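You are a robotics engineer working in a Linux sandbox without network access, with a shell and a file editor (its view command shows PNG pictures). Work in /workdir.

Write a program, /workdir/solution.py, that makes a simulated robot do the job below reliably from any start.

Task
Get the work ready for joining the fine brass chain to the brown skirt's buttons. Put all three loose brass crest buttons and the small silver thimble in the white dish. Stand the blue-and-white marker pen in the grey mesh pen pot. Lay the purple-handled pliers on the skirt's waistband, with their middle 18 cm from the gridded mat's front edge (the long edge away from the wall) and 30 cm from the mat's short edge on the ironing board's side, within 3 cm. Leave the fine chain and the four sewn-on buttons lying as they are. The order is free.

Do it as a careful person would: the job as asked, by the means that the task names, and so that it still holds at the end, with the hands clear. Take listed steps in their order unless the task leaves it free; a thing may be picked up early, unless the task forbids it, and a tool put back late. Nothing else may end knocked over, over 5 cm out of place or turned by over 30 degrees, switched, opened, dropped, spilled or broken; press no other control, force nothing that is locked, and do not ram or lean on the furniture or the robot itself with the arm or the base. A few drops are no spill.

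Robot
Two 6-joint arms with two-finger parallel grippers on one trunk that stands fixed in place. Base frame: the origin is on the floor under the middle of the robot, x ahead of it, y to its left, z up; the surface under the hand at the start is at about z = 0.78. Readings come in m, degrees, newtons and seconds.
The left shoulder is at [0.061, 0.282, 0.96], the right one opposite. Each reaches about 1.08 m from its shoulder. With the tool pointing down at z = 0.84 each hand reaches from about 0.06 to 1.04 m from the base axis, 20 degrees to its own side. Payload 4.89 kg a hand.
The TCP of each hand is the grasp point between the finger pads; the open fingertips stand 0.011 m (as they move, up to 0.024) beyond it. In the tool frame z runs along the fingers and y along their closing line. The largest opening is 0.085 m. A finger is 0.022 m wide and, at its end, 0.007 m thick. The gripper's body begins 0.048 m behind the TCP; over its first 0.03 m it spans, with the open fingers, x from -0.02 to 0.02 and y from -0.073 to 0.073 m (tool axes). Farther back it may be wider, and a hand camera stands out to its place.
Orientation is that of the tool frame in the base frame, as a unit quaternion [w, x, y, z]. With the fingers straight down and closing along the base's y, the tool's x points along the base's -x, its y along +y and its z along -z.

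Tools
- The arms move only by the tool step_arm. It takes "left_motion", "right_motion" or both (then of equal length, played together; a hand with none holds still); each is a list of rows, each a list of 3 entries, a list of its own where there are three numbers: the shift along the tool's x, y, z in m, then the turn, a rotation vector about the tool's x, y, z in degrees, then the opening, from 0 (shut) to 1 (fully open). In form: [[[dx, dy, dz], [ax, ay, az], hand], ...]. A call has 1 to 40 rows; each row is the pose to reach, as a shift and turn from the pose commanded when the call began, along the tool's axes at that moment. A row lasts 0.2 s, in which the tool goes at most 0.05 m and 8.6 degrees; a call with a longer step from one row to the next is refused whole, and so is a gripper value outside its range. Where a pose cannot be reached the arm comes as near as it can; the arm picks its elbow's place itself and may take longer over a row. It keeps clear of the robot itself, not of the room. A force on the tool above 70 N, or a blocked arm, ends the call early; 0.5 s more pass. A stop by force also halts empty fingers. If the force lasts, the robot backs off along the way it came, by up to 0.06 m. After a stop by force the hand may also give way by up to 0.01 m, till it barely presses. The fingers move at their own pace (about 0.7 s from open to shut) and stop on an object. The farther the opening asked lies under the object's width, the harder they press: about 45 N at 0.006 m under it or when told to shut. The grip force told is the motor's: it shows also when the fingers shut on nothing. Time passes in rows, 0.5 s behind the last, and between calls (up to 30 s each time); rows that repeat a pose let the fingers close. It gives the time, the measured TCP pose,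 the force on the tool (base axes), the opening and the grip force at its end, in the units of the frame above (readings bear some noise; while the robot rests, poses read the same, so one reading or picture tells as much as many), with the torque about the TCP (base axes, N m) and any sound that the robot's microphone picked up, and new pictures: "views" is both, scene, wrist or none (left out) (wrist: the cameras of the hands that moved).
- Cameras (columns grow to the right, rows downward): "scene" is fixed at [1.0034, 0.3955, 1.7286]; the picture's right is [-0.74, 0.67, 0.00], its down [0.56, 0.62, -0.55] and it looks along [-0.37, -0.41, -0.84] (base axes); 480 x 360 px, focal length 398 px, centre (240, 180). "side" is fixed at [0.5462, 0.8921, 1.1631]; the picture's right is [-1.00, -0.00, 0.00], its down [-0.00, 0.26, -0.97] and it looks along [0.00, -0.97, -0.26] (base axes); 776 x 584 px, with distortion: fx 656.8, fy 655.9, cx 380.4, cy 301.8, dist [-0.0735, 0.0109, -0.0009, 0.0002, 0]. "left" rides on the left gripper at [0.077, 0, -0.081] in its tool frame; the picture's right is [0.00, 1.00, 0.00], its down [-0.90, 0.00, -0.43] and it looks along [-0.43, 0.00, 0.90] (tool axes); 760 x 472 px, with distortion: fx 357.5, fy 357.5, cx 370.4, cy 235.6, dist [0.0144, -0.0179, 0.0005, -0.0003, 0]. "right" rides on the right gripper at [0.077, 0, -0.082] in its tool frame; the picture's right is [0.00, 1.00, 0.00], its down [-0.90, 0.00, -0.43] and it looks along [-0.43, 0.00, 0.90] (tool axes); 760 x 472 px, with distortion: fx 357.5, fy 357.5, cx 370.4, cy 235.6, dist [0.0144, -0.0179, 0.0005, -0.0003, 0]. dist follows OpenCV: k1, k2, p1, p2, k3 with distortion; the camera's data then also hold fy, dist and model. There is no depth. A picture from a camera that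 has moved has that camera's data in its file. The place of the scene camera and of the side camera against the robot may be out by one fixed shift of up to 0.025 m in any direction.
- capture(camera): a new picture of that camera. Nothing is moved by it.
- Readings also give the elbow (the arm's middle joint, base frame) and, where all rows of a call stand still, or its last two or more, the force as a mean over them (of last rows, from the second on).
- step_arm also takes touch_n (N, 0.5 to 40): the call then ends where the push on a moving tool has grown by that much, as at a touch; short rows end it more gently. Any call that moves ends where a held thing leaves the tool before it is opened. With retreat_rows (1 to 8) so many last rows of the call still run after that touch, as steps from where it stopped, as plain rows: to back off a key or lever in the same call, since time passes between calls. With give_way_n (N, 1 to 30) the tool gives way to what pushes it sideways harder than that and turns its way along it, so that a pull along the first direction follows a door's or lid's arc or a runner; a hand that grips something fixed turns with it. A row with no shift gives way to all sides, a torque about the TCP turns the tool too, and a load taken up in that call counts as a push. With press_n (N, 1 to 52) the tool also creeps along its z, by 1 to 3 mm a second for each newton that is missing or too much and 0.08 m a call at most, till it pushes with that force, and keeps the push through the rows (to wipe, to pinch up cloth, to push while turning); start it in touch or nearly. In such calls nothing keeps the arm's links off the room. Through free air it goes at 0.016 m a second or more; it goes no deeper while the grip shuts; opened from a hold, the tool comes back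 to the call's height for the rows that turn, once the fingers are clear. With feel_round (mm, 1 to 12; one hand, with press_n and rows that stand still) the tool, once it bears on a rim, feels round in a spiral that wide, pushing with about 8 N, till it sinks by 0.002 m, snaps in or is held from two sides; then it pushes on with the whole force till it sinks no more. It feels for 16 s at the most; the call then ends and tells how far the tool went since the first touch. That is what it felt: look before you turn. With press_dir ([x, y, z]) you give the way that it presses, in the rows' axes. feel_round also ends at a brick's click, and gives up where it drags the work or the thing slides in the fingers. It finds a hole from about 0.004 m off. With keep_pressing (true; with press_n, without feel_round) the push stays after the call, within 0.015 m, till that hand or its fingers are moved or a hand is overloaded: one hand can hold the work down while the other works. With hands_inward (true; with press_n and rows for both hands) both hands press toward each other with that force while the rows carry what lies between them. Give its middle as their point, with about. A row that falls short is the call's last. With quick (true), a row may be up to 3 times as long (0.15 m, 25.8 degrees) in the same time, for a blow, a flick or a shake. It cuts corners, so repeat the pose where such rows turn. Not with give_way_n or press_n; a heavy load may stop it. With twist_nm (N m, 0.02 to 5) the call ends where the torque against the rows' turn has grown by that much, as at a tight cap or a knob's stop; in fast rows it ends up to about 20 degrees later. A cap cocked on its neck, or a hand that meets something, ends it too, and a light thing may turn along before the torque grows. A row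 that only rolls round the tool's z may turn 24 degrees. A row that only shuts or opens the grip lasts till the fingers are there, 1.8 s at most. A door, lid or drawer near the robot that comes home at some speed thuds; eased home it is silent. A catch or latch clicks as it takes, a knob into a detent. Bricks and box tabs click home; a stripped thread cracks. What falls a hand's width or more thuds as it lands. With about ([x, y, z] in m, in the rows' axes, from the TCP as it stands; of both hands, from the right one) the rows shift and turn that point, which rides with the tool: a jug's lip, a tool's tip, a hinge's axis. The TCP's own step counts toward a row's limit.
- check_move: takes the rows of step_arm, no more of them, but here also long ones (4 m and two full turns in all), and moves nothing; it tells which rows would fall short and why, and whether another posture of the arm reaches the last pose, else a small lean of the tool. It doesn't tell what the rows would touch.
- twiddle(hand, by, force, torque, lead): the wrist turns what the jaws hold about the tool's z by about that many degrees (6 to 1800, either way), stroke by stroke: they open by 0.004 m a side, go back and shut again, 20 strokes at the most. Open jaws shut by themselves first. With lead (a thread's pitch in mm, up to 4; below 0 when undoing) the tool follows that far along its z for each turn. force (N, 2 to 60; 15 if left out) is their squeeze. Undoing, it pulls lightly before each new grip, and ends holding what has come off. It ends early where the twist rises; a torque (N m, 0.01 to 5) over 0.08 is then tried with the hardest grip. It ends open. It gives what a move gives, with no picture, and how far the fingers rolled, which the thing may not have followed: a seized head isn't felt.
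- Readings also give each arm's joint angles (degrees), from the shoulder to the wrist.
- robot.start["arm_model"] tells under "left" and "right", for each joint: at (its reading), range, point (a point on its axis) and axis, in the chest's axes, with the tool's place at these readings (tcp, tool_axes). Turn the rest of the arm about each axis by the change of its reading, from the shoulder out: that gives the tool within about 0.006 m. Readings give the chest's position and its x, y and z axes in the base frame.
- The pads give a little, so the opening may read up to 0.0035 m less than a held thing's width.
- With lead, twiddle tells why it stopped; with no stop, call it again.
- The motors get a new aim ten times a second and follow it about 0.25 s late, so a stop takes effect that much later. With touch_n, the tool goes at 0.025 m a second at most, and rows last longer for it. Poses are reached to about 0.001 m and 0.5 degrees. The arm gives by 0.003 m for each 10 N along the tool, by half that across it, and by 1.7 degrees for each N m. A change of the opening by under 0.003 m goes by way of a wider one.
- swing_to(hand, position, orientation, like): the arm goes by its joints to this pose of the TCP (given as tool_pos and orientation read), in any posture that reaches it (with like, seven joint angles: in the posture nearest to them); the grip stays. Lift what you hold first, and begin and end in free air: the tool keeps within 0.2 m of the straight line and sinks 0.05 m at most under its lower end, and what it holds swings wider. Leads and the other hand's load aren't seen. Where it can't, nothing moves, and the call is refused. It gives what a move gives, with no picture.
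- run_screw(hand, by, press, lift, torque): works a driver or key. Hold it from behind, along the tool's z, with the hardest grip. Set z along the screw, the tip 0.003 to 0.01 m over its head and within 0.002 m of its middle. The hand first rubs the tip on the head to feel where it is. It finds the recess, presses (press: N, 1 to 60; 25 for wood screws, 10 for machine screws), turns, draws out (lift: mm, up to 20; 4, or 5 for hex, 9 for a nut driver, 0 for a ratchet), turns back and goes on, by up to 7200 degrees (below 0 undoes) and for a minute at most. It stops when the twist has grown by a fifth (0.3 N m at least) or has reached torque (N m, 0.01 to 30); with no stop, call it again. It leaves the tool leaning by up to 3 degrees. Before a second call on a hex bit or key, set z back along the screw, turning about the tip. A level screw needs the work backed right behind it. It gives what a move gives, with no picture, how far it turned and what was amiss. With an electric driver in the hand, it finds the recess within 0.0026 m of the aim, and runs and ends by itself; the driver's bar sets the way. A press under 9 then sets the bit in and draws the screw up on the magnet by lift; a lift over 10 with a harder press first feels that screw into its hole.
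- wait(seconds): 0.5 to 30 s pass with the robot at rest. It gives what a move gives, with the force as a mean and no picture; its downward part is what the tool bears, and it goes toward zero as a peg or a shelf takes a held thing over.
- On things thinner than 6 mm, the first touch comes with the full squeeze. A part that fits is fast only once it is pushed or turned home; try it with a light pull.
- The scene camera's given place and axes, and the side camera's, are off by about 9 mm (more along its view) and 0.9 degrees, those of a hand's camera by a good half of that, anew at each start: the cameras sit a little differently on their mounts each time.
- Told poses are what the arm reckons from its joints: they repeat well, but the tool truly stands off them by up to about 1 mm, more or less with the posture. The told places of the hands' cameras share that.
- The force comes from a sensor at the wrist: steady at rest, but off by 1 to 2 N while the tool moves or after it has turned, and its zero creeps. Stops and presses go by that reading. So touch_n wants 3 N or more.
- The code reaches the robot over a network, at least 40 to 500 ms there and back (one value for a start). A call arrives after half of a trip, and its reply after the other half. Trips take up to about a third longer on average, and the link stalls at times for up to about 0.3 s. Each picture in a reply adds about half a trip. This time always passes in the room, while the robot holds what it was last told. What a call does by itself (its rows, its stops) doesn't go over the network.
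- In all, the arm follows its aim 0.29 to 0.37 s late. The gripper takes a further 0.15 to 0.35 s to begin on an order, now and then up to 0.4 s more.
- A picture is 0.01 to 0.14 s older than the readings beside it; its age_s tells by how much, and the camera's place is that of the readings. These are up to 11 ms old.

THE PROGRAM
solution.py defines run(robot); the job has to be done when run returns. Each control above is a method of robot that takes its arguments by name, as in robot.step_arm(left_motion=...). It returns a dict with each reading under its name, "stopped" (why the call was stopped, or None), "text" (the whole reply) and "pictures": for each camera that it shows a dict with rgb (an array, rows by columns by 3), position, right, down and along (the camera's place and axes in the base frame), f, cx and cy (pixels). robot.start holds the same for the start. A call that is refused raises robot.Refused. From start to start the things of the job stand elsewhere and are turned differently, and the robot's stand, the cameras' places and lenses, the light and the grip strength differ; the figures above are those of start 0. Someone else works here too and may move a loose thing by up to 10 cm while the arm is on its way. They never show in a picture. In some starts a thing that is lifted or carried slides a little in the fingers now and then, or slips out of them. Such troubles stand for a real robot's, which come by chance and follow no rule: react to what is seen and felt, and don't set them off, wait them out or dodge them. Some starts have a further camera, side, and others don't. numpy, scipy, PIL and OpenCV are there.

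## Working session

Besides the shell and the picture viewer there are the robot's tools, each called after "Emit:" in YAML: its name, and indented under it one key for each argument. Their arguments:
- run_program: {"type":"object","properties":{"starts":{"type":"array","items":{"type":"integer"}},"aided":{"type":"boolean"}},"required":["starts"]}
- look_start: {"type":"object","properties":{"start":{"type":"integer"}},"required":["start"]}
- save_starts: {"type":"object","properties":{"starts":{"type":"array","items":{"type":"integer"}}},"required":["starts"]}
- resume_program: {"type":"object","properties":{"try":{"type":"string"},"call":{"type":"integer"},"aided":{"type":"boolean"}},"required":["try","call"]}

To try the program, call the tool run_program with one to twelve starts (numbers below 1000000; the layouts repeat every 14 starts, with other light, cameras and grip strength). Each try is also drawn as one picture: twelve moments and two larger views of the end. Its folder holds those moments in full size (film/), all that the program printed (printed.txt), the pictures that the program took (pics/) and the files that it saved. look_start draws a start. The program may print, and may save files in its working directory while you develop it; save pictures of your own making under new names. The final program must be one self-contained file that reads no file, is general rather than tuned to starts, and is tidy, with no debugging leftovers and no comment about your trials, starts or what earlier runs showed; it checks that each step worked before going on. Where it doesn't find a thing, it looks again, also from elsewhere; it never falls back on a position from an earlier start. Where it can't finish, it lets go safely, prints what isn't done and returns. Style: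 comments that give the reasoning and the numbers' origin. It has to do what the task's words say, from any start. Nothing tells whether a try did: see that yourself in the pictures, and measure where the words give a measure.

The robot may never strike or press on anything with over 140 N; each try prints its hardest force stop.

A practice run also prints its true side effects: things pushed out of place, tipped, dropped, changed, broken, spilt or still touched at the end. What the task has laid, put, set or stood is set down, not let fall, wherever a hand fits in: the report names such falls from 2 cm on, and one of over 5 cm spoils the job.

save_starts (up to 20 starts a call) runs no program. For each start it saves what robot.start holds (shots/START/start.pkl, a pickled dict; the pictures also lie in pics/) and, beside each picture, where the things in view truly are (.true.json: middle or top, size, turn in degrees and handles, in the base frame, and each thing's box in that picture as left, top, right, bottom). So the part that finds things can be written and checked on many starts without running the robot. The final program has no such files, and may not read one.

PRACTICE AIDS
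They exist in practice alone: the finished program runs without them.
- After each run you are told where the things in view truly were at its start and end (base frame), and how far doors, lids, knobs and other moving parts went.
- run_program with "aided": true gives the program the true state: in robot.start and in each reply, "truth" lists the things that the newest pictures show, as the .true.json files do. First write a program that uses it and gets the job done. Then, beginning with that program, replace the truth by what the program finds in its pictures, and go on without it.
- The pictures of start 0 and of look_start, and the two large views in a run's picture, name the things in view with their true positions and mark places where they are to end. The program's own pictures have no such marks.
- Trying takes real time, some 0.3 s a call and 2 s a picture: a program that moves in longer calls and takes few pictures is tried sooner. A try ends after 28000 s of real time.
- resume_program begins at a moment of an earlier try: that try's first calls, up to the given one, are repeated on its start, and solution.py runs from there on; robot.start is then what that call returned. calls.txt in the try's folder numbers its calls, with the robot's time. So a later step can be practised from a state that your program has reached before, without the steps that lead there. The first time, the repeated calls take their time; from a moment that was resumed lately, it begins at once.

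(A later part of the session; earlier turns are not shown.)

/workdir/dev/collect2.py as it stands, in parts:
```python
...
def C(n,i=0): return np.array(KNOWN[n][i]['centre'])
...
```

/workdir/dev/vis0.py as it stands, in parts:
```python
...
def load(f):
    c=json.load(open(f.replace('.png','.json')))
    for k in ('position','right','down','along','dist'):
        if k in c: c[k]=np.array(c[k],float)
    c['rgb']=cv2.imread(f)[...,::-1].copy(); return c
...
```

Emit:
run_program:
  starts: [2,3,4,5,7,8,9,10,11,12,13,14]
  aided: true

```text
start 2: the program ran to its end; ended at 406 s after 190 calls; force stops 0; side effects: none; picture: runs/013_start2/film.png
truly, at the start (base frame, m): spare crest button middle [0.78, 0.25, 0.785], turned -70.0 degrees; white dish middle [0.513, 0.36, 0.79], turned -97.0 degrees; spare crest button middle [0.765, 0.21, 0.785], turned 40.0 degrees; spare crest button middle [0.835, 0.26, 0.785], turned -150.0 degrees; thimble middle [0.529, 0.531, 0.791], turned 100.0 degrees; fabric marker middle [0.57, -0.13, 0.789], turned 161.0 degrees; pen pot middle [0.621, -0.417, 0.829], turned 144.0 degrees; chain-nose pliers middle [0.62, 0.073, 0.784], turned 0.0 degrees; gathered skirt middle [0.992, -0.155, 0.786], its own corners [[0.848, -0.002, 0.789], [0.864, -0.311, 0.788], [1.247, -0.427, 0.783], [1.24, 0.106, 0.783]], 100% lying open; fine brass chain middle [0.918, -0.088, 0.788]; chain-nose pliers grip middle [0.618, 0.094, 0.783], turned to 17.0 degrees (shut 17.0, open 0.0)
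truly, at the end (base frame, m): spare crest button middle [0.525, 0.375, 0.787], turned -34.0 degrees; white dish middle [0.515, 0.365, 0.79], turned -94.0 degrees; spare crest button middle [0.503, 0.353, 0.787], turned 56.0 degrees; spare crest button middle [0.504, 0.376, 0.787], turned -128.0 degrees; thimble middle [0.526, 0.354, 0.795], turned 101.0 degrees; fabric marker middle [0.64, -0.418, 0.851], turned -2.0 degrees; pen pot middle [0.621, -0.417, 0.829], turned 144.0 degrees; chain-nose pliers middle [0.896, -0.3, 0.788], turned -80.0 degrees; gathered skirt middle [0.992, -0.155, 0.786], its own corners [[0.848, -0.002, 0.789], [0.864, -0.312, 0.785], [1.247, -0.427, 0.783], [1.24, 0.106, 0.783]], 100% lying open; fine brass chain middle [0.918, -0.088, 0.788]
truly, parts that move: chain-nose pliers grip turns from 17 (shut) to 0 (open) degrees: 17 at the start, 0 to 17 on the way, 16.4 at the end; ring side turns from 0 (shut) to -30 (open) degrees: -0 at the start, -0 to -0 on the way, -0 at the end; ring side turns from 0 (shut) to -30 (open) degrees: 0 at the start, 0 to 0 on the way, 0 at the end; ring side turns from 0 (shut) to -30 (open) degrees: 0 at the start, 0 to 0 on the way, 0 at the end
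STOP stopped in row 2 (left hand): the held thing left the tool; the comman 116.0 spare crest button []
m-10+ m-10+ w-10- w-10+ m10- m10+

start 3: the program crashed; ended at 264 s after 153 calls; force stops 0; side effects: skirt is still touched; picture: runs/013_start3/film.png
truly, at the start (base frame, m): spare crest button middle [0.78, 0.3, 0.785], turned -70.0 degrees; white dish middle [0.554, 0.273, 0.79], turned -140.0 degrees; spare crest button middle [0.765, 0.26, 0.785], turned 40.0 degrees; spare crest button middle [0.835, 0.31, 0.785], turned -150.0 degrees; thimble middle [0.688, 0.483, 0.791], turned 101.0 degrees; fabric marker middle [0.579, -0.11, 0.789], turned 170.0 degrees; pen pot middle [0.512, -0.369, 0.829], turned -10.0 degrees; chain-nose pliers middle [0.628, -0.002, 0.784], turned 0.0 degrees; gathered skirt middle [0.992, -0.105, 0.786], its own corners [[0.848, 0.048, 0.789], [0.864, -0.261, 0.788], [1.247, -0.377, 0.783], [1.24, 0.156, 0.783]], 100% lying open; fine brass chain middle [0.918, -0.038, 0.788]; chain-nose pliers grip middle [0.626, 0.019, 0.783], turned to 17.0 degrees (shut 17.0, open 0.0)
truly, at the end (base frame, m): spare crest button middle [0.567, 0.289, 0.787], turned -70.0 degrees; white dish middle [0.557, 0.276, 0.79], turned -134.0 degrees; spare crest button middle [0.546, 0.266, 0.787], turned 4.0 degrees; spare crest button middle [0.547, 0.288, 0.787], turned -100.0 degrees; thimble middle [0.569, 0.265, 0.795], turned 157.0 degrees; fabric marker middle [0.579, -0.11, 0.789], turned 170.0 degrees; pen pot middle [0.512, -0.369, 0.829], turned -10.0 degrees; chain-nose pliers middle [0.896, -0.25, 0.787], turned -80.0 degrees; gathered skirt middle [0.992, -0.105, 0.786], its own corners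 [[0.848, 0.048, 0.789], [0.864, -0.262, 0.784], [1.247, -0.377, 0.783], [1.24, 0.156, 0.783]], 100% lying open; fine brass chain middle [0.918, -0.038, 0.788]; chain-nose pliers grip middle [0.917, -0.245, 0.787], turned to 16.7 degrees (shut 17.0, open 0.0); sewn crest button middle [0.911, -0.154, 0.787], turned -97.0 degrees; sewn crest button middle [0.877, -0.155, 0.787], turned -93.0 degrees; spare link middle [0.774, -0.335, 0.783], turned 70.0 degrees; sewn crest button middle [0.905, -0.059, 0.786], turned -58.0 degrees; sewn crest button middle [0.87, -0.06, 0.786], turned -89.0 degrees
truly, parts that move: chain-nose pliers grip turns from 17 (shut) to 0 (open) degrees: 17 at the start, -0 to 17 on the way, 16.7 at the end; ring side turns from 0 (shut) to -30 (open) degrees: 0 at the start, 0 to 0 on the way, 0 at the end; ring side turns from 0 (shut) to -30 (open) degrees: -0 at the start, -0 to -0 on the way, -0 at the end; ring side turns from 0 (shut) to -30 (open) degrees: 0 at the start, 0 to 0 on the way, 0 at the end; ring side turns from 0 (shut) to -30 (open) degrees: 0 at the start, 0 to 0 on the way, 0 at the end; ring side turns from 0 (shut) to -30 (open) degrees: 0 at the start, 0 to 0 on the way, 0 at the end; ring side turns from 0 (shut) to -30 (open) degrees: -0 at the start, -0 to -0 on the way, -0 at the end
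SLID spare cre [-10.   3.  22.] [-15.  -1.  54.] [0.765, 0.259, 0.785] 46.0 180 w 0.016 t 96.6
SLID spare cre [-15.  -1.  54.] [ 65. -43.  67.] [0.567, 0.289, 0.787] -70.0 180 w 0.016 t 98.8
m-10+ m10+ m-10- m-10+ m-10+
Traceback (most recent call last):
  File "solution.py", line 111, in run
    r=H.move([goal[0],goal[1]-.008,z0+.004],step=.004,touch_n=3); H.held=None; H.grip(.036); H.move(H.p+[0,0,.1],step=.02); H.ask=.0853
                                                                               ~~~~~~^^^^^^
  File "solution.py", line 32, in grip
    s.ask=w; s.r=s.robot.step_arm(**{s.side+'_motion':[[[0,0,0],[0,0,0],min(1,w/.0853)]]}); watch(s)
                 ~~~~~~~~~~~~~~~~^^^^^^^^^^^^^^^^^^^^^^^^^^^^^^^^^^^^^^^^^^^^^^^^^^^^^^^^^
Refused: the controller broke the call off; the robot may have moved

start 4: the program ran to its end; ended at 303 s after 180 calls; force stops 0; side effects: none; picture: runs/013_start4/film.png
truly, at the start (base frame, m): spare crest button middle [0.78, 0.25, 0.785], turned -70.0 degrees; white dish middle [0.62, 0.301, 0.79], turned 178.0 degrees; spare crest button middle [0.765, 0.21, 0.785], turned 40.0 degrees; spare crest button middle [0.835, 0.26, 0.785], turned -150.0 degrees; thimble middle [0.594, 0.074, 0.791], turned -11.0 degrees; fabric marker middle [0.542, -0.274, 0.789], turned -67.0 degrees; pen pot middle [0.647, -0.32, 0.829], turned -101.0 degrees; chain-nose pliers middle [0.636, -0.055, 0.784], turned 0.0 degrees; gathered skirt middle [0.992, -0.155, 0.786], its own corners [[0.848, -0.002, 0.789], [0.864, -0.312, 0.788], [1.247, -0.427, 0.783], [1.24, 0.105, 0.783]], 100% lying open; fine brass chain middle [0.918, -0.088, 0.788]; chain-nose pliers grip middle [0.634, -0.034, 0.783],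 turned to 17.0 degrees (shut 17.0, open 0.0)
truly, at the end (base frame, m): spare crest button middle [0.625, 0.312, 0.787], turned -101.0 degrees; white dish middle [0.613, 0.302, 0.79], turned 175.0 degrees; spare crest button middle [0.604, 0.281, 0.787], turned 59.0 degrees; spare crest button middle [0.604, 0.313, 0.787], turned -172.0 degrees; thimble middle [0.623, 0.291, 0.795], turned 10.0 degrees; fabric marker middle [0.666, -0.317, 0.851], turned -169.0 degrees; pen pot middle [0.647, -0.32, 0.829], turned -101.0 degrees; chain-nose pliers middle [0.895, -0.301, 0.788], turned -79.0 degrees; gathered skirt middle [0.992, -0.155, 0.786], its own corners [[0.848, -0.002, 0.789], [0.864, -0.312, 0.785], [1.247, -0.427, 0.783], [1.24, 0.105, 0.783]], 100% lying open; fine brass chain middle [0.918, -0.088, 0.788]
truly, parts that move: chain-nose pliers grip turns from 17 (shut) to 0 (open) degrees: 17 at the start, -0 to 17.2 on the way, 17.2 at the end; ring side turns from 0 (shut) to -30 (open) degrees: -0 at the start, -0 to -0 on the way, -0 at the end; ring side turns from 0 (shut) to -30 (open) degrees: 0 at the start, 0 to 0 on the way, 0 at the end; ring side turns from 0 (shut) to -30 (open) degrees: 0 at the start, 0 to 0 on the way, 0 at the end; ring side turns from 0 (shut) to -30 (open) degrees: -0 at the start, -0 to -0 on the way, -0 at the end; ring side turns from 0 (shut) to -30 (open) degrees: 0 at the start, 0 to 0 on the way, 0 at the end; ring side turns from 0 (shut) to -30 (open) degrees: -0 at the start, -0 to -0 on the way, -0 at the end
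m10+ m10- m10+ w10+ m10+

start 5: the program ran to its end; ended at 409 s after 207 calls; force stops 0; side effects: none; picture: runs/013_start5/film.png
truly, at the start (base frame, m): spare crest button middle [0.78, 0.25, 0.785], turned -70.0 degrees; white dish middle [0.51, 0.066, 0.79], turned 90.0 degrees; spare crest button middle [0.765, 0.21, 0.785], turned 40.0 degrees; spare crest button middle [0.835, 0.26, 0.785], turned -150.0 degrees; thimble middle [0.69, 0.234, 0.791], turned -143.0 degrees; fabric marker middle [0.688, -0.112, 0.789], turned 85.0 degrees; pen pot middle [0.611, -0.237, 0.829], turned -84.0 degrees; chain-nose pliers middle [0.656, 0.004, 0.784], turned 0.0 degrees; gathered skirt middle [0.992, -0.155, 0.786], its own corners [[0.848, -0.002, 0.789], [0.864, -0.311, 0.788], [1.247, -0.427, 0.783], [1.24, 0.106, 0.783]], 100% lying open; fine brass chain middle [0.918, -0.088, 0.788]; chain-nose pliers grip middle [0.654, 0.025, 0.783], turned to 17.0 degrees (shut 17.0, open 0.0)
truly, at the end (base frame, m): spare crest button middle [0.522, 0.077, 0.787], turned -81.0 degrees; white dish middle [0.51, 0.066, 0.79], turned 91.0 degrees; spare crest button middle [0.499, 0.054, 0.787], turned -13.0 degrees; spare crest button middle [0.526, 0.064, 0.786], turned 156.0 degrees; thimble middle [0.52, 0.053, 0.797], turned -128.0 degrees; fabric marker middle [0.631, -0.231, 0.852], turned 14.0 degrees; pen pot middle [0.611, -0.237, 0.829], turned -84.0 degrees; chain-nose pliers middle [0.897, -0.3, 0.788], turned -80.0 degrees; gathered skirt middle [0.992, -0.155, 0.786], its own corners [[0.848, -0.002, 0.789], [0.864, -0.312, 0.786], [1.247, -0.427, 0.783], [1.24, 0.106, 0.783]], 100% lying open; fine brass chain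 middle [0.918, -0.088, 0.788]
truly, parts that move: chain-nose pliers grip turns from 17 (shut) to 0 (open) degrees: 17 at the start, -0 to 17.2 on the way, 17.2 at the end; ring side turns from 0 (shut) to -30 (open) degrees: 0 at the start, 0 to 0 on the way, 0 at the end; ring side turns from 0 (shut) to -30 (open) degrees: -0 at the start, -0 to -0 on the way, -0 at the end; ring side turns from 0 (shut) to -30 (open) degrees: -0 at the start, -0 to -0 on the way, -0 at the end; ring side turns from 0 (shut) to -30 (open) degrees: -0 at the start, -0 to -0 on the way, -0 at the end
SLID spare cre [10.  2. 23.] [16.  2. 55.] [0.781, 0.252, 0.785] -71.0 180 w 0.0158 t 78.8
SLID spare cre [16.  2. 55.] [-226.  145.   97.] [0.765, 0.21, 0.785] 40.0 180 w 0.0158 t 83.0
SLID spare cre [10.  0. 21.] [10. -1. 52.] [0.525, 0.064, 0.786] 155.0 17 w 0.0191 t 235.3
STOP stopped in row 1 (left hand): the held thing left the tool; the comman 235.3 spare crest button []
SLID spare cre [10. -1. 52.] [-7. -0. 55.] [0.522, 0.077, 0.787] -81.0 180 w 0.0165 t 236.7
SLID spare cre [-7. -0. 55.] [-10.  -0.  42.] [0.522, 0.077, 0.787] -81.0 180 w 0.0165 t 237.9
SLID spare cre [-10.  -0.  42.] [-12.   0.  27.] [0.522, 0.077, 0.787] -81.0 180 w 0.0165 t 240.5
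MOVED thimble [0.764, 0.166, 0.793] -143.0 -> [0.777, 0.223, 0.793] -143.0 0 t 275.6 tcp [0.7642 0.1661 0.8348]
m-10+ lost m10+ m-10- m-10+ w-10- w-10+ m-10+
SLID fabric ma [39.  0. 44.] [38.  0. 46.] [0.687, -0.113, 0.987] 85.0 4 w 0.0201 t 381.8

start 7: the program ran to its end; ended at 330 s after 195 calls; force stops 0; side effects: none; picture: runs/013_start7/film.png
truly, at the start (base frame, m): spare crest button middle [0.73, 0.25, 0.785], turned -70.0 degrees; white dish middle [0.532, 0.408, 0.79], turned -20.0 degrees; spare crest button middle [0.715, 0.21, 0.785], turned 40.0 degrees; spare crest button middle [0.785, 0.26, 0.785], turned -150.0 degrees; thimble middle [0.531, 0.496, 0.791], turned -155.0 degrees; fabric marker middle [0.472, 0.057, 0.789], turned 162.0 degrees; pen pot middle [0.513, -0.375, 0.829], turned -6.0 degrees; chain-nose pliers middle [0.603, -0.018, 0.784], turned 0.0 degrees; gathered skirt middle [0.942, -0.155, 0.786], its own corners [[0.798, -0.002, 0.789], [0.814, -0.312, 0.788], [1.197, -0.427, 0.783], [1.19, 0.105, 0.783]], 100% lying open; fine brass chain middle [0.868, -0.088, 0.788]; chain-nose pliers grip middle [0.601, 0.003, 0.783], turned to 17.0 degrees (shut 17.0, open 0.0); sewn crest button middle [0.82, -0.111, 0.786], turned -89.0 degrees; sewn crest button middle [0.827, -0.205, 0.787], turned -93.0 degrees; sewn crest button middle [0.855, -0.11, 0.786], turned -58.0 degrees; sewn crest button middle [0.861, -0.204, 0.786], turned -97.0 degrees
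truly, at the end (base frame, m): spare crest button middle [0.542, 0.422, 0.787], turned -126.0 degrees; white dish middle [0.532, 0.411, 0.79], turned -19.0 degrees; spare crest button middle [0.52, 0.4, 0.787], turned 11.0 degrees; spare crest button middle [0.522, 0.422, 0.787], turned -137.0 degrees; thimble middle [0.543, 0.4, 0.795], turned -115.0 degrees; fabric marker middle [0.532, -0.373, 0.851], turned 5.0 degrees; pen pot middle [0.513, -0.375, 0.829], turned -6.0 degrees; chain-nose pliers middle [0.846, -0.3, 0.788], turned -79.0 degrees; gathered skirt middle [0.942, -0.155, 0.786], its own corners [[0.798, -0.002, 0.789], [0.814, -0.312, 0.785], [1.197, -0.427, 0.783], [1.19, 0.105, 0.783]], 100% lying open; fine brass chain middle [0.868, -0.088, 0.788]
truly, parts that move: chain-nose pliers grip turns from 17 (shut) to 0 (open) degrees: 17 at the start, -0 to 17 on the way, 16.5 at the end; ring side turns from 0 (shut) to -30 (open) degrees: 0 at the start, 0 to 0 on the way, 0 at the end; ring side turns from 0 (shut) to -30 (open) degrees: -0 at the start, -0 to -0 on the way, -0 at the end; ring side turns from 0 (shut) to -30 (open) degrees: -0 at the start, -0 to -0 on the way, -0 at the end; ring side turns from 0 (shut) to -30 (open) degrees: -0 at the start, -0 to -0 on the way, -0 at the end; ring side turns from 0 (shut) to -30 (open) degrees: 0 at the start, 0 to 0 on the way, 0 at the end
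SLID spare cre [-11.  -1.  21.] [-10.  -4.  23.] [0.728, 0.247, 0.786] -72.0 174 w 0.014 t 67.3
STOP stopped in row 2 (left hand): the held thing left the tool; the comman 67.3 spare crest button []
SLID spare cre [-10.  -4.  23.] [-16.  -4.  53.] [0.728, 0.247, 0.785] -72.0 180 w 0.016 t 69.2
SLID spare cre [-16.  -4.  53.] [-188. -161.   23.] [0.728, 0.247, 0.785] -72.0 180 w 0.016 t 72.3
m10+ lost m-10- m-10+ m-10+ w-10+ m10+
SHORT [ 0.46193959 -0.37977686  0.96303045] [ 0.4824 -0.3774  0.9442]

start 8: the program ran to its end; ended at 345 s after 213 calls; force stops 0; side effects: none; picture: runs/013_start8/film.png
truly, at the start (base frame, m): spare crest button middle [0.78, 0.3, 0.785], turned -70.0 degrees; white dish middle [0.647, 0.176, 0.79], turned 6.0 degrees; spare crest button middle [0.765, 0.26, 0.785], turned 40.0 degrees; spare crest button middle [0.835, 0.31, 0.785], turned -150.0 degrees; thimble middle [0.682, 0.537, 0.791], turned 14.0 degrees; fabric marker middle [0.633, -0.285, 0.789], turned -172.0 degrees; pen pot middle [0.486, -0.101, 0.829], turned 96.0 degrees; chain-nose pliers middle [0.605, -0.018, 0.784], turned 0.0 degrees; gathered skirt middle [0.992, -0.105, 0.786], its own corners [[0.848, 0.048, 0.789], [0.864, -0.261, 0.788], [1.247, -0.377, 0.783], [1.24, 0.156, 0.783]], 100% lying open; fine brass chain middle [0.918, -0.038, 0.788]; chain-nose pliers grip middle [0.603, 0.003, 0.783], turned to 17.0 degrees (shut 17.0, open 0.0)
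truly, at the end (base frame, m): spare crest button middle [0.657, 0.189, 0.787], turned -98.0 degrees; white dish middle [0.647, 0.178, 0.79], turned 9.0 degrees; spare crest button middle [0.635, 0.168, 0.787], turned 29.0 degrees; spare crest button middle [0.636, 0.189, 0.787], turned -168.0 degrees; thimble middle [0.659, 0.167, 0.795], turned 42.0 degrees; fabric marker middle [0.501, -0.089, 0.851], turned -143.0 degrees; pen pot middle [0.486, -0.101, 0.829], turned 96.0 degrees; chain-nose pliers middle [0.897, -0.249, 0.788], turned -80.0 degrees; gathered skirt middle [0.992, -0.105, 0.786], its own corners [[0.848, 0.048, 0.789], [0.864, -0.262, 0.786], [1.247, -0.377, 0.783], [1.24, 0.156, 0.783]], 100% lying open; fine brass chain middle [0.918, -0.038, 0.788]
truly, parts that move: chain-nose pliers grip turns from 17 (shut) to 0 (open) degrees: 17 at the start, -0 to 17 on the way, 16.5 at the end; ring side turns from 0 (shut) to -30 (open) degrees: -0 at the start, -0 to -0 on the way, -0 at the end; ring side turns from 0 (shut) to -30 (open) degrees: 0 at the start, 0 to 0 on the way, 0 at the end; ring side turns from 0 (shut) to -30 (open) degrees: -0 at the start, -0 to -0 on the way, -0 at the end; ring side turns from 0 (shut) to -30 (open) degrees: 0 at the start, 0 to 0 on the way, 0 at the end; ring side turns from 0 (shut) to -30 (open) degrees: -0 at the start, -0 to -0 on the way, 0 at the end; ring side turns from 0 (shut) to -30 (open) degrees: -0 at the start, -0 to -0 on the way, -0 at the end; ring side turns from 0 (shut) to -30 (open) degrees: -0 at the start, -0 to -0 on the way, -0 at the end
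SLID spare cre [-10.   0.  22.] [-13.  -8.  44.] [0.778, 0.294, 0.785] -74.0 180 w 0.0144 t 80.0
STOP stopped in row 4 (left hand): the held thing left the tool; the comman 80.0 spare crest button []
SLID spare cre [-13.  -8.  44.] [-15.  -8.  55.] [0.778, 0.294, 0.785] -74.0 180 w 0.0156 t 81.1
SLID spare cre [-15.  -8.  55.] [-111.   85.   39.] [0.765, 0.26, 0.785] 40.0 180 w 0.0156 t 83.6
m10- m10+ lost m-10- m-10+ m-10+ w10- w10+ m10+

start 9: the program ran to its end; ended at 368 s after 212 calls; force stops 0; side effects: none; picture: runs/013_start9/film.png
truly, at the start (base frame, m): spare crest button middle [0.78, 0.25, 0.785], turned -70.0 degrees; white dish middle [0.508, 0.321, 0.79], turned -100.0 degrees; spare crest button middle [0.765, 0.21, 0.785], turned 40.0 degrees; spare crest button middle [0.835, 0.26, 0.785], turned -150.0 degrees; thimble middle [0.57, 0.436, 0.791], turned -6.0 degrees; fabric marker middle [0.609, -0.101, 0.789], turned 13.0 degrees; pen pot middle [0.586, -0.281, 0.829], turned 10.0 degrees; chain-nose pliers middle [0.599, 0.016, 0.784], turned 0.0 degrees; gathered skirt middle [0.992, -0.155, 0.786], its own corners [[0.848, -0.002, 0.789], [0.864, -0.311, 0.788], [1.247, -0.427, 0.783], [1.24, 0.106, 0.783]], 100% lying open; fine brass chain middle [0.918, -0.088, 0.788]; notebook middle [0.87, 0.57, 0.786], turned -84.0 degrees; chain-nose pliers grip middle [0.597, 0.037, 0.783], turned to 17.0 degrees (shut 17.0, open 0.0); thread spool middle [0.92, 0.405, 0.801], turned -90.0 degrees; thread spool middle [0.98, 0.41, 0.801], turned -90.0 degrees
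truly, at the end (base frame, m): spare crest button middle [0.516, 0.329, 0.787], turned -35.0 degrees; white dish middle [0.494, 0.322, 0.79], turned -103.0 degrees; spare crest button middle [0.485, 0.312, 0.787], turned 15.0 degrees; spare crest button middle [0.483, 0.333, 0.787], turned -170.0 degrees; thimble middle [0.506, 0.311, 0.795], turned -9.0 degrees; fabric marker middle [0.605, -0.278, 0.851], turned 14.0 degrees; pen pot middle [0.586, -0.281, 0.829], turned 10.0 degrees; chain-nose pliers middle [0.897, -0.3, 0.788], turned -79.0 degrees; gathered skirt middle [0.992, -0.155, 0.786], its own corners [[0.848, -0.002, 0.789], [0.864, -0.312, 0.785], [1.247, -0.427, 0.783], [1.24, 0.106, 0.783]], 100% lying open; fine brass chain middle [0.918, -0.088, 0.788]
truly, parts that move: chain-nose pliers grip turns from 17 (shut) to 0 (open) degrees: 17 at the start, 8 to 17.7 on the way, 17.7 at the end; ring side turns from 0 (shut) to -30 (open) degrees: -0 at the start, -0 to -0 on the way, -0 at the end; ring side turns from 0 (shut) to -30 (open) degrees: 0 at the start, 0 to 0 on the way, 0 at the end; ring side turns from 0 (shut) to -30 (open) degrees: -0 at the start, -0 to -0 on the way, -0 at the end; ring side turns from 0 (shut) to -30 (open) degrees: -0 at the start, -0 to -0 on the way, -0 at the end; ring side turns from 0 (shut) to -30 (open) degrees: 0 at the start, 0 to 0 on the way, 0 at the end; ring side turns from 0 (shut) to -30 (open) degrees: 0 at the start, 0 to 0 on the way, 0 at the end; ring side turns from 0 (shut) to -30 (open) degrees: 0 at the start, 0 to 0 on the way, 0 at the end
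SHORT [0.78 0.25 0.93] [0.7799 0.2527 0.9265]
SLID spare cre [-9. -0. 21.] [-30.  12.  50.] [0.578, 0.337, 0.783] -9.0 180 w 0.0156 t 129.1
STOP stopped in row 8 (left hand): the held thing left the tool; the comman 129.1 spare crest button []
SLID spare cre [-30.  12.  50.] [-3. 11. 51.] [0.52, 0.334, 0.787] -35.0 180 w 0.0156 t 130.3
MOVED spare crest button [0.519, 0.334, 0.79] -36.0 -> [0.535, 0.335, 0.795] -48.0 126 t 139.8 tcp [0.5745 0.3418 0.8077]
MOVED white dish [0.509, 0.323, 0.794] -98.0 -> [0.523, 0.325, 0.816] -96.0 54 t 139.8 tcp [0.5745 0.3418 0.8077]
MOVED white dish [0.508, 0.327, 0.808] -100.0 -> [0.496, 0.324, 0.79] -105.0 0 t 148.5 tcp [0.5776 0.3368 0.8592]
m-10+ m-10+ w10+ lost w10- w10+ m-10+
SLID chain-nos [14. -7. 20.] [115.  -8.  56.] [0.694, 0.003, 0.784] 6.0 1 w 0.0175 t 276.2
STOP stopped in row 11 (right hand): the held thing left the tool; the comm 276.2 chain-nose pliers []
lost

start 10: the program ran to its end; ended at 349 s after 213 calls; force stops 0; side effects: none; picture: runs/013_start10/film.png
truly, at the start (base frame, m): spare crest button middle [0.73, 0.25, 0.785], turned -70.0 degrees; white dish middle [0.519, 0.124, 0.79], turned 80.0 degrees; spare crest button middle [0.715, 0.21, 0.785], turned 40.0 degrees; spare crest button middle [0.785, 0.26, 0.785], turned -150.0 degrees; thimble middle [0.563, 0.281, 0.791], turned -158.0 degrees; fabric marker middle [0.626, -0.185, 0.789], turned -104.0 degrees; pen pot middle [0.436, -0.18, 0.829], turned -3.0 degrees; chain-nose pliers middle [0.571, -0.085, 0.784], turned 0.0 degrees; gathered skirt middle [0.942, -0.155, 0.786], its own corners [[0.798, -0.002, 0.789], [0.814, -0.312, 0.788], [1.197, -0.427, 0.783], [1.19, 0.105, 0.783]], 100% lying open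; fine brass chain middle [0.868, -0.088, 0.788]; chain-nose pliers grip middle [0.569, -0.064, 0.783], turned to 17.0 degrees (shut 17.0, open 0.0); sewn crest button middle [0.827, -0.205, 0.787], turned -93.0 degrees; sewn crest button middle [0.82, -0.111, 0.786], turned -89.0 degrees
truly, at the end (base frame, m): spare crest button middle [0.529, 0.137, 0.787], turned -56.0 degrees; white dish middle [0.517, 0.126, 0.79], turned 77.0 degrees; spare crest button middle [0.505, 0.117, 0.787], turned 10.0 degrees; spare crest button middle [0.504, 0.138, 0.787], turned -179.0 degrees; thimble middle [0.528, 0.114, 0.795], turned -132.0 degrees; fabric marker middle [0.453, -0.17, 0.851], turned 33.0 degrees; pen pot middle [0.436, -0.18, 0.829], turned -3.0 degrees; chain-nose pliers middle [0.846, -0.3, 0.788], turned -79.0 degrees; gathered skirt middle [0.942, -0.155, 0.786], its own corners [[0.798, -0.002, 0.789], [0.814, -0.312, 0.786], [1.197, -0.427, 0.783], [1.19, 0.105, 0.783]], 100% lying open; fine brass chain middle [0.868, -0.088, 0.788]
truly, parts that move: chain-nose pliers grip turns from 17 (shut) to 0 (open) degrees: 17 at the start, -0 to 17 on the way, 16.4 at the end; ring side turns from 0 (shut) to -30 (open) degrees: 0 at the start, 0 to 0 on the way, 0 at the end; ring side turns from 0 (shut) to -30 (open) degrees: -0 at the start, -0 to -0 on the way, -0 at the end; ring side turns from 0 (shut) to -30 (open) degrees: -0 at the start, -0 to -0 on the way, -0 at the end
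SLID spare cre [-9. -0. 21.] [21.  1. 54.] [0.531, 0.135, 0.787] -54.0 180 w 0.0147 t 131.8
STOP stopped in row 7 (left hand): the held thing left the tool; the comman 131.8 spare crest button []
SLID spare cre [21.  1. 54.] [-5. 11. 50.] [0.531, 0.135, 0.787] -54.0 180 w 0.0159 t 133.3
SLID spare cre [-10.   0.  22.] [-9.  1. 33.] [0.505, 0.136, 0.787] -176.0 180 w 0.0147 t 197.7
STOP stopped in row 6 (left hand): the held thing left the tool; the comman 197.7 spare crest button []
SLID spare cre [-9.  1. 33.] [-6.  3. 26.] [0.504, 0.138, 0.787] -179.0 180 w 0.0159 t 199.6
m10+ m10+ w10- w10+ lost w-10- w-10+ m10+
MOVED fabric marker [0.626, -0.185, 0.789] -104.0 -> [0.579, -0.155, 0.788] -106.0 32 t 301.5 tcp [ 0.6124 -0.2387  0.8482]
SHORT [ 0.39208694 -0.20838706  0.96363045] [ 0.4225 -0.1896  0.9319]

start 11: the program ran to its end; ended at 279 s after 171 calls; force stops 0; side effects: none; picture: runs/013_start11/film.png
truly, at the start (base frame, m): spare crest button middle [0.73, 0.2, 0.785], turned -70.0 degrees; white dish middle [0.543, 0.063, 0.79], turned -41.0 degrees; spare crest button middle [0.715, 0.16, 0.785], turned 40.0 degrees; spare crest button middle [0.785, 0.21, 0.785], turned -150.0 degrees; thimble middle [0.624, 0.184, 0.791], turned -34.0 degrees; fabric marker middle [0.598, -0.26, 0.789], turned 129.0 degrees; pen pot middle [0.616, -0.534, 0.829], turned -30.0 degrees; chain-nose pliers middle [0.62, -0.151, 0.784], turned 0.0 degrees; gathered skirt middle [0.942, -0.205, 0.786], its own corners [[0.798, -0.052, 0.789], [0.814, -0.362, 0.788], [1.197, -0.477, 0.783], [1.19, 0.055, 0.783]], 100% lying open; fine brass chain middle [0.868, -0.138, 0.788]; chain-nose pliers grip middle [0.618, -0.13, 0.783], turned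 to 17.0 degrees (shut 17.0, open 0.0)
truly, at the end (base frame, m): spare crest button middle [0.551, 0.072, 0.787], turned -16.0 degrees; white dish middle [0.54, 0.061, 0.79], turned -37.0 degrees; spare crest button middle [0.531, 0.049, 0.787], turned 14.0 degrees; spare crest button middle [0.529, 0.073, 0.787], turned -147.0 degrees; thimble middle [0.552, 0.049, 0.795], turned -20.0 degrees; fabric marker middle [0.634, -0.538, 0.851], turned -8.0 degrees; pen pot middle [0.616, -0.534, 0.829], turned -30.0 degrees; chain-nose pliers middle [0.846, -0.351, 0.788], turned -78.0 degrees; gathered skirt middle [0.942, -0.205, 0.786], its own corners [[0.798, -0.052, 0.789], [0.814, -0.362, 0.785], [1.197, -0.477, 0.783], [1.19, 0.055, 0.783]], 100% lying open; fine brass chain middle [0.868, -0.138, 0.788]
truly, parts that move: chain-nose pliers grip turns from 17 (shut) to 0 (open) degrees: 17 at the start, 8.4 to 17.5 on the way, 17.5 at the end; ring side turns from 0 (shut) to -30 (open) degrees: -0 at the start, -0 to -0 on the way, -0 at the end; ring side turns from 0 (shut) to -30 (open) degrees: 0 at the start, 0 to 0 on the way, 0 at the end; ring side turns from 0 (shut) to -30 (open) degrees: -0 at the start, -0 to -0 on the way, -0 at the end
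m10+ m10+ w10+ m-10+

start 12: the program ran to its end; ended at 325 s after 188 calls; force stops 0; side effects: none; picture: runs/013_start12/film.png
truly, at the start (base frame, m): spare crest button middle [0.73, 0.2, 0.785], turned -70.0 degrees; white dish middle [0.59, 0.092, 0.79], turned 21.0 degrees; spare crest button middle [0.715, 0.16, 0.785], turned 40.0 degrees; spare crest button middle [0.785, 0.21, 0.785], turned -150.0 degrees; thimble middle [0.531, 0.375, 0.791], turned 169.0 degrees; fabric marker middle [0.481, -0.229, 0.789], turned 13.0 degrees; pen pot middle [0.548, -0.496, 0.829], turned 68.0 degrees; chain-nose pliers middle [0.59, -0.103, 0.784], turned 0.0 degrees; gathered skirt middle [0.942, -0.205, 0.786], its own corners [[0.798, -0.052, 0.789], [0.814, -0.362, 0.788], [1.197, -0.477, 0.783], [1.19, 0.055, 0.783]], 100% lying open; fine brass chain middle [0.868, -0.138, 0.788]; chain-nose pliers grip middle [0.588, -0.082, 0.783], turned to 17.0 degrees (shut 17.0, open 0.0)
truly, at the end (base frame, m): spare crest button middle [0.597, 0.106, 0.787], turned -23.0 degrees; white dish middle [0.584, 0.096, 0.79], turned 13.0 degrees; spare crest button middle [0.575, 0.079, 0.787], turned 10.0 degrees; spare crest button middle [0.575, 0.109, 0.787], turned -159.0 degrees; thimble middle [0.596, 0.085, 0.795], turned -145.0 degrees; fabric marker middle [0.567, -0.499, 0.851], turned -9.0 degrees; pen pot middle [0.548, -0.496, 0.829], turned 68.0 degrees; chain-nose pliers middle [0.848, -0.35, 0.788], turned -80.0 degrees; gathered skirt middle [0.942, -0.205, 0.786], its own corners [[0.798, -0.052, 0.788], [0.814, -0.362, 0.786], [1.197, -0.477, 0.783], [1.19, 0.055, 0.783]], 100% lying open; fine brass chain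 middle [0.868, -0.138, 0.788]
truly, parts that move: chain-nose pliers grip turns from 17 (shut) to 0 (open) degrees: 17 at the start, 8.6 to 17.3 on the way, 17.3 at the end; ring side turns from 0 (shut) to -30 (open) degrees: -0 at the start, -0 to -0 on the way, -0 at the end; ring side turns from 0 (shut) to -30 (open) degrees: -0 at the start, -0 to -0 on the way, -0 at the end; ring side turns from 0 (shut) to -30 (open) degrees: 0 at the start, 0 to 0 on the way, 0 at the end; ring side turns from 0 (shut) to -30 (open) degrees: -0 at the start, -0 to -0 on the way, -0 at the end
m10+ m10+ w-10+ m10+
SLID chain-nos [14. -7. 20.] [ 9. -7. 54.] [0.765, -0.133, 0.787] 5.0 1 w 0.0175 t 236.4
STOP stopped in row 9 (right hand): the held thing left the tool; the comma 236.4 chain-nose pliers []
SLID chain-nos [ 9. -7. 54.] [ 41. 220.  53.] [0.765, -0.133, 0.787] 5.0 1 w 0.0175 t 240.7
lost

start 13: the program crashed; ended at 270 s after 153 calls; force stops 0; side effects: skirt is still touched; picture: runs/013_start13/film.png
truly, at the start (base frame, m): spare crest button middle [0.78, 0.3, 0.785], turned -70.0 degrees; white dish middle [0.603, 0.15, 0.79], turned 139.0 degrees; spare crest button middle [0.765, 0.26, 0.785], turned 40.0 degrees; spare crest button middle [0.835, 0.31, 0.785], turned -150.0 degrees; thimble middle [0.476, 0.35, 0.791], turned 102.0 degrees; fabric marker middle [0.576, -0.128, 0.789], turned -4.0 degrees; pen pot middle [0.546, -0.216, 0.829], turned -37.0 degrees; chain-nose pliers middle [0.584, 0.003, 0.784], turned 0.0 degrees; gathered skirt middle [0.992, -0.105, 0.786], its own corners [[0.848, 0.048, 0.789], [0.864, -0.261, 0.788], [1.247, -0.377, 0.783], [1.24, 0.156, 0.783]], 100% lying open; fine brass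 chain middle [0.918, -0.038, 0.788]; chain-nose pliers grip middle [0.582, 0.024, 0.783], turned to 17.0 degrees (shut 17.0, open 0.0)
truly, at the end (base frame, m): spare crest button middle [0.614, 0.166, 0.787], turned -12.0 degrees; white dish middle [0.605, 0.155, 0.79], turned 142.0 degrees; spare crest button middle [0.593, 0.144, 0.787], turned 31.0 degrees; spare crest button middle [0.593, 0.166, 0.787], turned -127.0 degrees; thimble middle [0.617, 0.143, 0.795], turned 104.0 degrees; fabric marker middle [0.576, -0.128, 0.789], turned -4.0 degrees; pen pot middle [0.546, -0.216, 0.829], turned -37.0 degrees; chain-nose pliers middle [0.897, -0.25, 0.787], turned -80.0 degrees; gathered skirt middle [0.992, -0.105, 0.786], its own corners [[0.848, 0.048, 0.789], [0.864, -0.262, 0.785], [1.247, -0.377, 0.783], [1.24, 0.156, 0.783]], 100% lying open; fine brass chain middle [0.918, -0.038, 0.788]; chain-nose pliers grip middle [0.917, -0.244, 0.787], turned to 16.3 degrees (shut 17.0, open 0.0); sewn crest button middle [0.911, -0.154, 0.787], turned -97.0 degrees; sewn crest button middle [0.877, -0.155, 0.787], turned -93.0 degrees; ring side middle [0.776, -0.336, 0.783], turned to -0.0 degrees (shut 0.0, open -30.0); spare link middle [0.774, -0.335, 0.783], turned 70.0 degrees; sewn crest button middle [0.905, -0.059, 0.786], turned -58.0 degrees
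truly, parts that move: chain-nose pliers grip turns from 17 (shut) to 0 (open) degrees: 17 at the start, -0 to 17 on the way, 16.3 at the end; ring side turns from 0 (shut) to -30 (open) degrees: -0 at the start, -0 to -0 on the way, -0 at the end; ring side turns from 0 (shut) to -30 (open) degrees: 0 at the start, 0 to 0 on the way, 0 at the end; ring side turns from 0 (shut) to -30 (open) degrees: 0 at the start, 0 to 0 on the way, 0 at the end; ring side turns from 0 (shut) to -30 (open) degrees: -0 at the start, -0 to -0 on the way, -0 at the end
m-10+ m-10+ w-10+ m10- m10+
Traceback (most recent call last):
  File "solution.py", line 111, in run
    r=H.move([goal[0],goal[1]-.008,z0+.004],step=.004,touch_n=3); H.held=None; H.grip(.036); H.move(H.p+[0,0,.1],step=.02); H.ask=.0853
                                                                               ~~~~~~^^^^^^
  File "solution.py", line 32, in grip
    s.ask=w; s.r=s.robot.step_arm(**{s.side+'_motion':[[[0,0,0],[0,0,0],min(1,w/.0853)]]}); watch(s)
                 ~~~~~~~~~~~~~~~~^^^^^^^^^^^^^^^^^^^^^^^^^^^^^^^^^^^^^^^^^^^^^^^^^^^^^^^^^
Refused: the controller broke the call off; the robot may have moved

start 14: the program ran to its end; ended at 301 s after 185 calls; force stops 0; side effects: none; picture: runs/013_start14/film.png
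truly, at the start (base frame, m): spare crest button middle [0.78, 0.25, 0.785], turned -70.0 degrees; white dish middle [0.584, 0.264, 0.79], turned -30.0 degrees; spare crest button middle [0.765, 0.21, 0.785], turned 40.0 degrees; spare crest button middle [0.835, 0.26, 0.785], turned -150.0 degrees; thimble middle [0.462, 0.194, 0.791], turned 130.0 degrees; fabric marker middle [0.515, -0.025, 0.789], turned -100.0 degrees; pen pot middle [0.643, -0.245, 0.829], turned -22.0 degrees; chain-nose pliers middle [0.665, -0.095, 0.784], turned 0.0 degrees; gathered skirt middle [0.992, -0.155, 0.786], its own corners [[0.848, -0.002, 0.789], [0.864, -0.312, 0.788], [1.247, -0.427, 0.783], [1.24, 0.105, 0.783]], 100% lying open; fine brass chain middle [0.918, -0.088, 0.788]; chain-nose pliers grip middle [0.663, -0.074, 0.783], turned to 17.0 degrees (shut 17.0, open 0.0); sewn crest button middle [0.877, -0.205, 0.787], turned -93.0 degrees; sewn crest button middle [0.911, -0.204, 0.786], turned -97.0 degrees; sewn crest button middle [0.87, -0.111, 0.786], turned -89.0 degrees
truly, at the end (base frame, m): spare crest button middle [0.588, 0.275, 0.787], turned -75.0 degrees; white dish middle [0.577, 0.263, 0.79], turned -28.0 degrees; spare crest button middle [0.57, 0.248, 0.787], turned 87.0 degrees; spare crest button middle [0.568, 0.275, 0.787], turned -96.0 degrees; thimble middle [0.59, 0.253, 0.795], turned 165.0 degrees; fabric marker middle [0.661, -0.241, 0.851], turned 16.0 degrees; pen pot middle [0.643, -0.245, 0.829], turned -22.0 degrees; chain-nose pliers middle [0.896, -0.3, 0.788], turned -80.0 degrees; gathered skirt middle [0.992, -0.155, 0.786], its own corners [[0.848, -0.002, 0.789], [0.864, -0.312, 0.785], [1.247, -0.427, 0.783], [1.24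, 0.105, 0.783]], 100% lying open; fine brass chain middle [0.918, -0.088, 0.788]
truly, parts that move: chain-nose pliers grip turns from 17 (shut) to 0 (open) degrees: 17 at the start, -0 to 17 on the way, 16.5 at the end; ring side turns from 0 (shut) to -30 (open) degrees: -0 at the start, -0 to -0 on the way, -0 at the end; ring side turns from 0 (shut) to -30 (open) degrees: -0 at the start, -0 to -0 on the way, -0 at the end; ring side turns from 0 (shut) to -30 (open) degrees: -0 at the start, -0 to -0 on the way, -0 at the end; ring side turns from 0 (shut) to -30 (open) degrees: 0 at the start, 0 to 0 on the way, 0 at the end
SLID spare cre [-10.  -3.  23.] [-16.  -1.  55.] [0.78, 0.25, 0.785] -74.0 180 w 0.016 t 66.6
SLID spare cre [-16.  -1.  55.] [-173.  -55.   27.] [0.765, 0.21, 0.785] 40.0 180 w 0.016 t 69.1
m10+ lost m10+ m10+ w10+ m10+
```

```bash
cd /workdir; tail -n 5 runs/013_start3/calls.txt | cut -c1-300; tail -n 4 runs/013_start13/calls.txt | cut -c1-300; ls runs/013_start3 | grep -v '^d0'; cat > solution.py <<'EOF'
import numpy as np, time
def run(robot):
    r=robot.start; print(r['right_tool_pos'],r['right_grip_width'],r['right_contact_force'],r['stopped'])
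    for k,(f,kw) in enumerate([(robot.step_arm,dict(right_motion=[[[0,0,0],[0,0,0],.036/.0853]])),(robot.wait,dict(seconds=.5)),(robot.step_arm,dict(right_motion=[[[0,0,-.01*i],[0,0,0],.036/.0853] for i in range(1,6)]))]):
        t=time.time()
        try:
            r=f(**kw); print(k,r['time'],r['right_tool_pos'],r['right_grip_width'],r['right_contact_force'],r['stopped'],round(time.time()-t,1))
        except robot.Refused as e: print(k,'refused',e,round(time.time()-t,1))
EOF
```

```text
148 248.4 s step_arm
149 251.6 s step_arm
150 255.6 s step_arm
151 255.9 s capture
152 259.1 s step_arm
149 257.5 s step_arm
150 261.5 s step_arm
151 261.7 s capture
152 265.0 s step_arm
calls.txt
film
film.png
log.json
pics
printed.txt
solution.py
```

View /workdir/runs/013_start3/film.png

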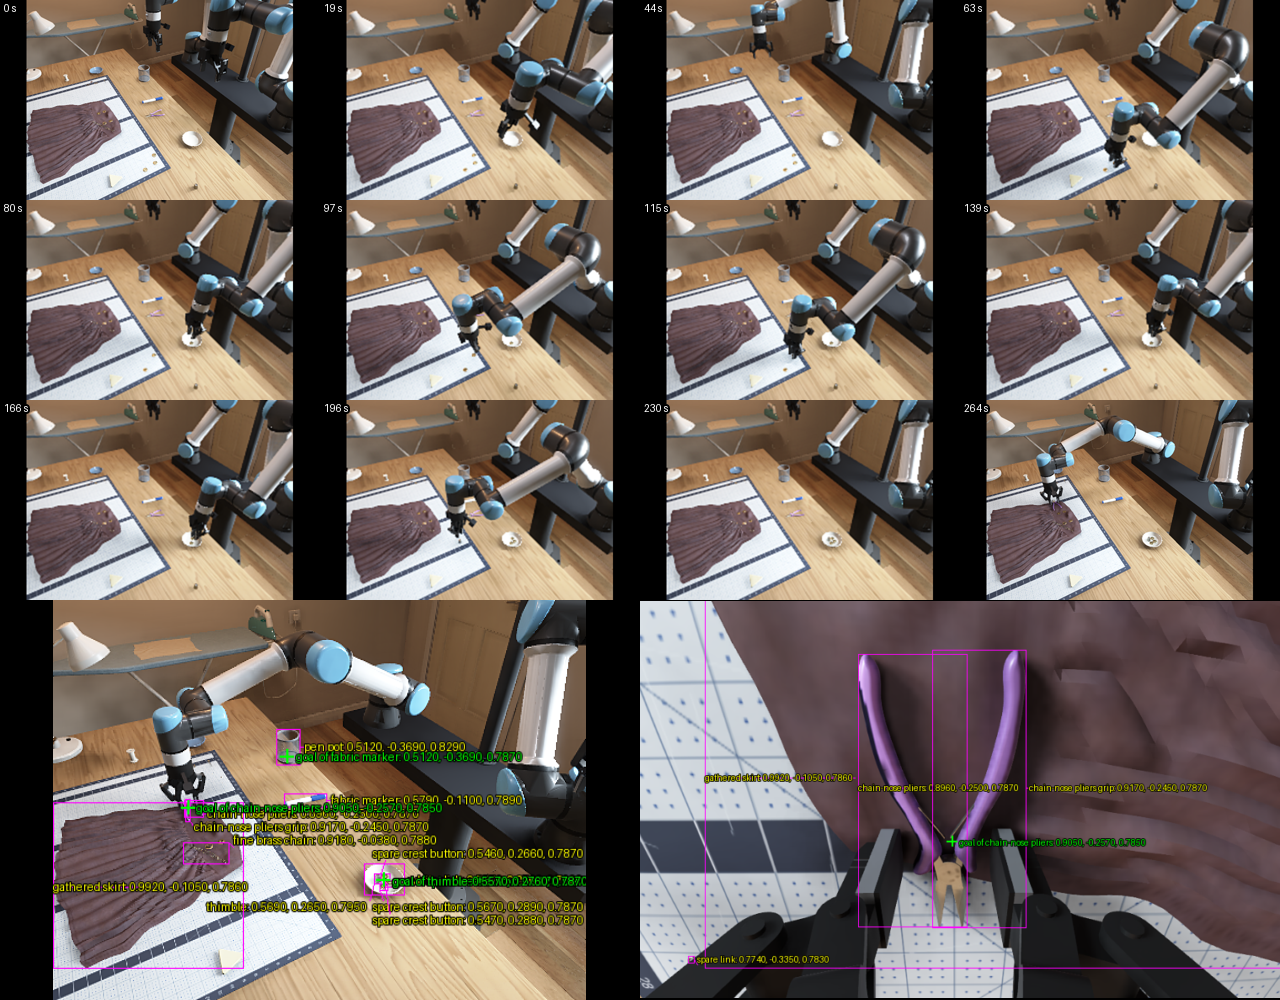

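Emit:
resume_program:
  try: "013_start3"
  call: 152

```text
start 3: the program ran to its end; ended at 268 s after 3 calls; force stops 0; side effects: none; picture: runs/014_start3/film.png
truly, at the start (base frame, m): spare crest button middle [0.78, 0.3, 0.785], turned -70.0 degrees; white dish middle [0.554, 0.273, 0.79], turned -140.0 degrees; spare crest button middle [0.765, 0.26, 0.785], turned 40.0 degrees; spare crest button middle [0.835, 0.31, 0.785], turned -150.0 degrees; thimble middle [0.688, 0.483, 0.791], turned 101.0 degrees; fabric marker middle [0.579, -0.11, 0.789], turned 170.0 degrees; pen pot middle [0.512, -0.369, 0.829], turned -10.0 degrees; chain-nose pliers middle [0.628, -0.002, 0.784], turned 0.0 degrees; gathered skirt middle [0.992, -0.105, 0.786], its own corners [[0.848, 0.048, 0.789], [0.864, -0.261, 0.788], [1.247, -0.377, 0.783], [1.24, 0.156, 0.783]], 100% lying open; fine brass chain middle [0.918, -0.038, 0.788]; chain-nose pliers grip middle [0.626, 0.019, 0.783], turned to 17.0 degrees (shut 17.0, open 0.0)
truly, at the end (base frame, m): spare crest button middle [0.567, 0.289, 0.787], turned -70.0 degrees; white dish middle [0.557, 0.276, 0.79], turned -134.0 degrees; spare crest button middle [0.546, 0.266, 0.787], turned 4.0 degrees; spare crest button middle [0.547, 0.288, 0.787], turned -100.0 degrees; thimble middle [0.569, 0.265, 0.795], turned 157.0 degrees; fabric marker middle [0.579, -0.11, 0.789], turned 170.0 degrees; pen pot middle [0.512, -0.369, 0.829], turned -10.0 degrees; chain-nose pliers middle [0.896, -0.25, 0.787], turned -80.0 degrees; gathered skirt middle [0.992, -0.105, 0.786], its own corners [[0.848, 0.048, 0.789], [0.864, -0.262, 0.785], [1.247, -0.377, 0.783], [1.24, 0.156, 0.783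]], 100% lying open; fine brass chain middle [0.918, -0.038, 0.788]; chain-nose pliers grip middle [0.917, -0.245, 0.787], turned to 16.8 degrees (shut 17.0, open 0.0); sewn crest button middle [0.911, -0.154, 0.787], turned -97.0 degrees; sewn crest button middle [0.877, -0.155, 0.787], turned -93.0 degrees; ring side middle [0.776, -0.336, 0.783], turned to -0.0 degrees (shut 0.0, open -30.0); spare link middle [0.774, -0.335, 0.783], turned 70.0 degrees; sewn crest button middle [0.905, -0.059, 0.786], turned -58.0 degrees
truly, parts that move: chain-nose pliers grip turns from 17 (shut) to 0 (open) degrees: 17 at the start, -0 to 17 on the way, 16.8 at the end; ring side turns from 0 (shut) to -30 (open) degrees: -0 at the start, -0 to -0 on the way, -0 at the end
[0.9048, -0.2651, 0.8084] 0.0252 [-0.2, 0.0, 0.3] None
0 264.9 [0.905, -0.2652, 0.8076] 0.0356 [0.0, 0.3, 0.5] None 217.6
1 266.1 [0.905, -0.2652, 0.8076] 0.0356 [0.0, 0.2, 0.7] None 32.4
2 267.8 [0.9048, -0.265, 0.8579] 0.0356 [-0.3, -0.2, -0.6] None 24.9
```

```bash
cd /workdir; cat runs/014_start3/calls.txt | tail -n 5; python - <<'EOF'
import json,os,glob
for s in (2,4,5,7,8,11,14):
    d=f'runs/013_start{s}'; L=json.load(open(d+'/log.json')); C=[l.split() for l in open(d+'/calls.txt') if l[0].isdigit()]
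    caps=[i for i,c in enumerate(C) if c[-1]=='capture']
    k=[i for i,l in enumerate(L) if l['tag']=='laid pliers'][0]
    print(s,[round(float(C[j][1])-float(C[j-1][1]),1) for j in range(caps[k-1]-2,caps[k]+1)],[round(os.path.getmtime(f'{d}/d{j:03d}.png')-os.path.getmtime(f'{d}/d{j-1:03d}.png')) for j in range(k-4,k+4)])
EOF
```

```text
151 255.9 s capture
152 259.1 s step_arm
153 264.9 s step_arm
154 266.1 s wait
155 267.8 s step_arm
2 [4.7, 4.3, 0.5, 3.9, 1.7, 2.7, 4.4, 0.5] [22, 8, 23, 33, 469, 9, 10, 21]
4 [3.2, 3.9, 0.1, 3.9, 1.3, 2.3, 4.2, 0.1] [20, 6, 19, 26, 436, 8, 7, 17]
5 [4.0, 4.2, 0.4, 3.8, 6.0, 2.6, 4.4, 0.4] [25, 8, 23, 30, 662, 7, 6, 14]
7 [3.5, 3.9, 0.1, 3.2, 5.6, 2.4, 4.1, 0.0] [20, 7, 24, 30, 597, 6, 7, 15]
8 [2.9, 3.9, 0.1, 3.2, 5.7, 2.3, 4.1, 0.1] [24, 7, 23, 28, 596, 7, 5, 8]
11 [2.6, 3.9, 0.1, 3.4, 1.3, 2.3, 4.0, 0.1] [20, 8, 22, 26, 432, 8, 9, 18]
14 [2.7, 3.9, 0.1, 3.2, 1.4, 2.3, 4.1, 0.1] [22, 6, 20, 26, 403, 6, 7, 15]
```

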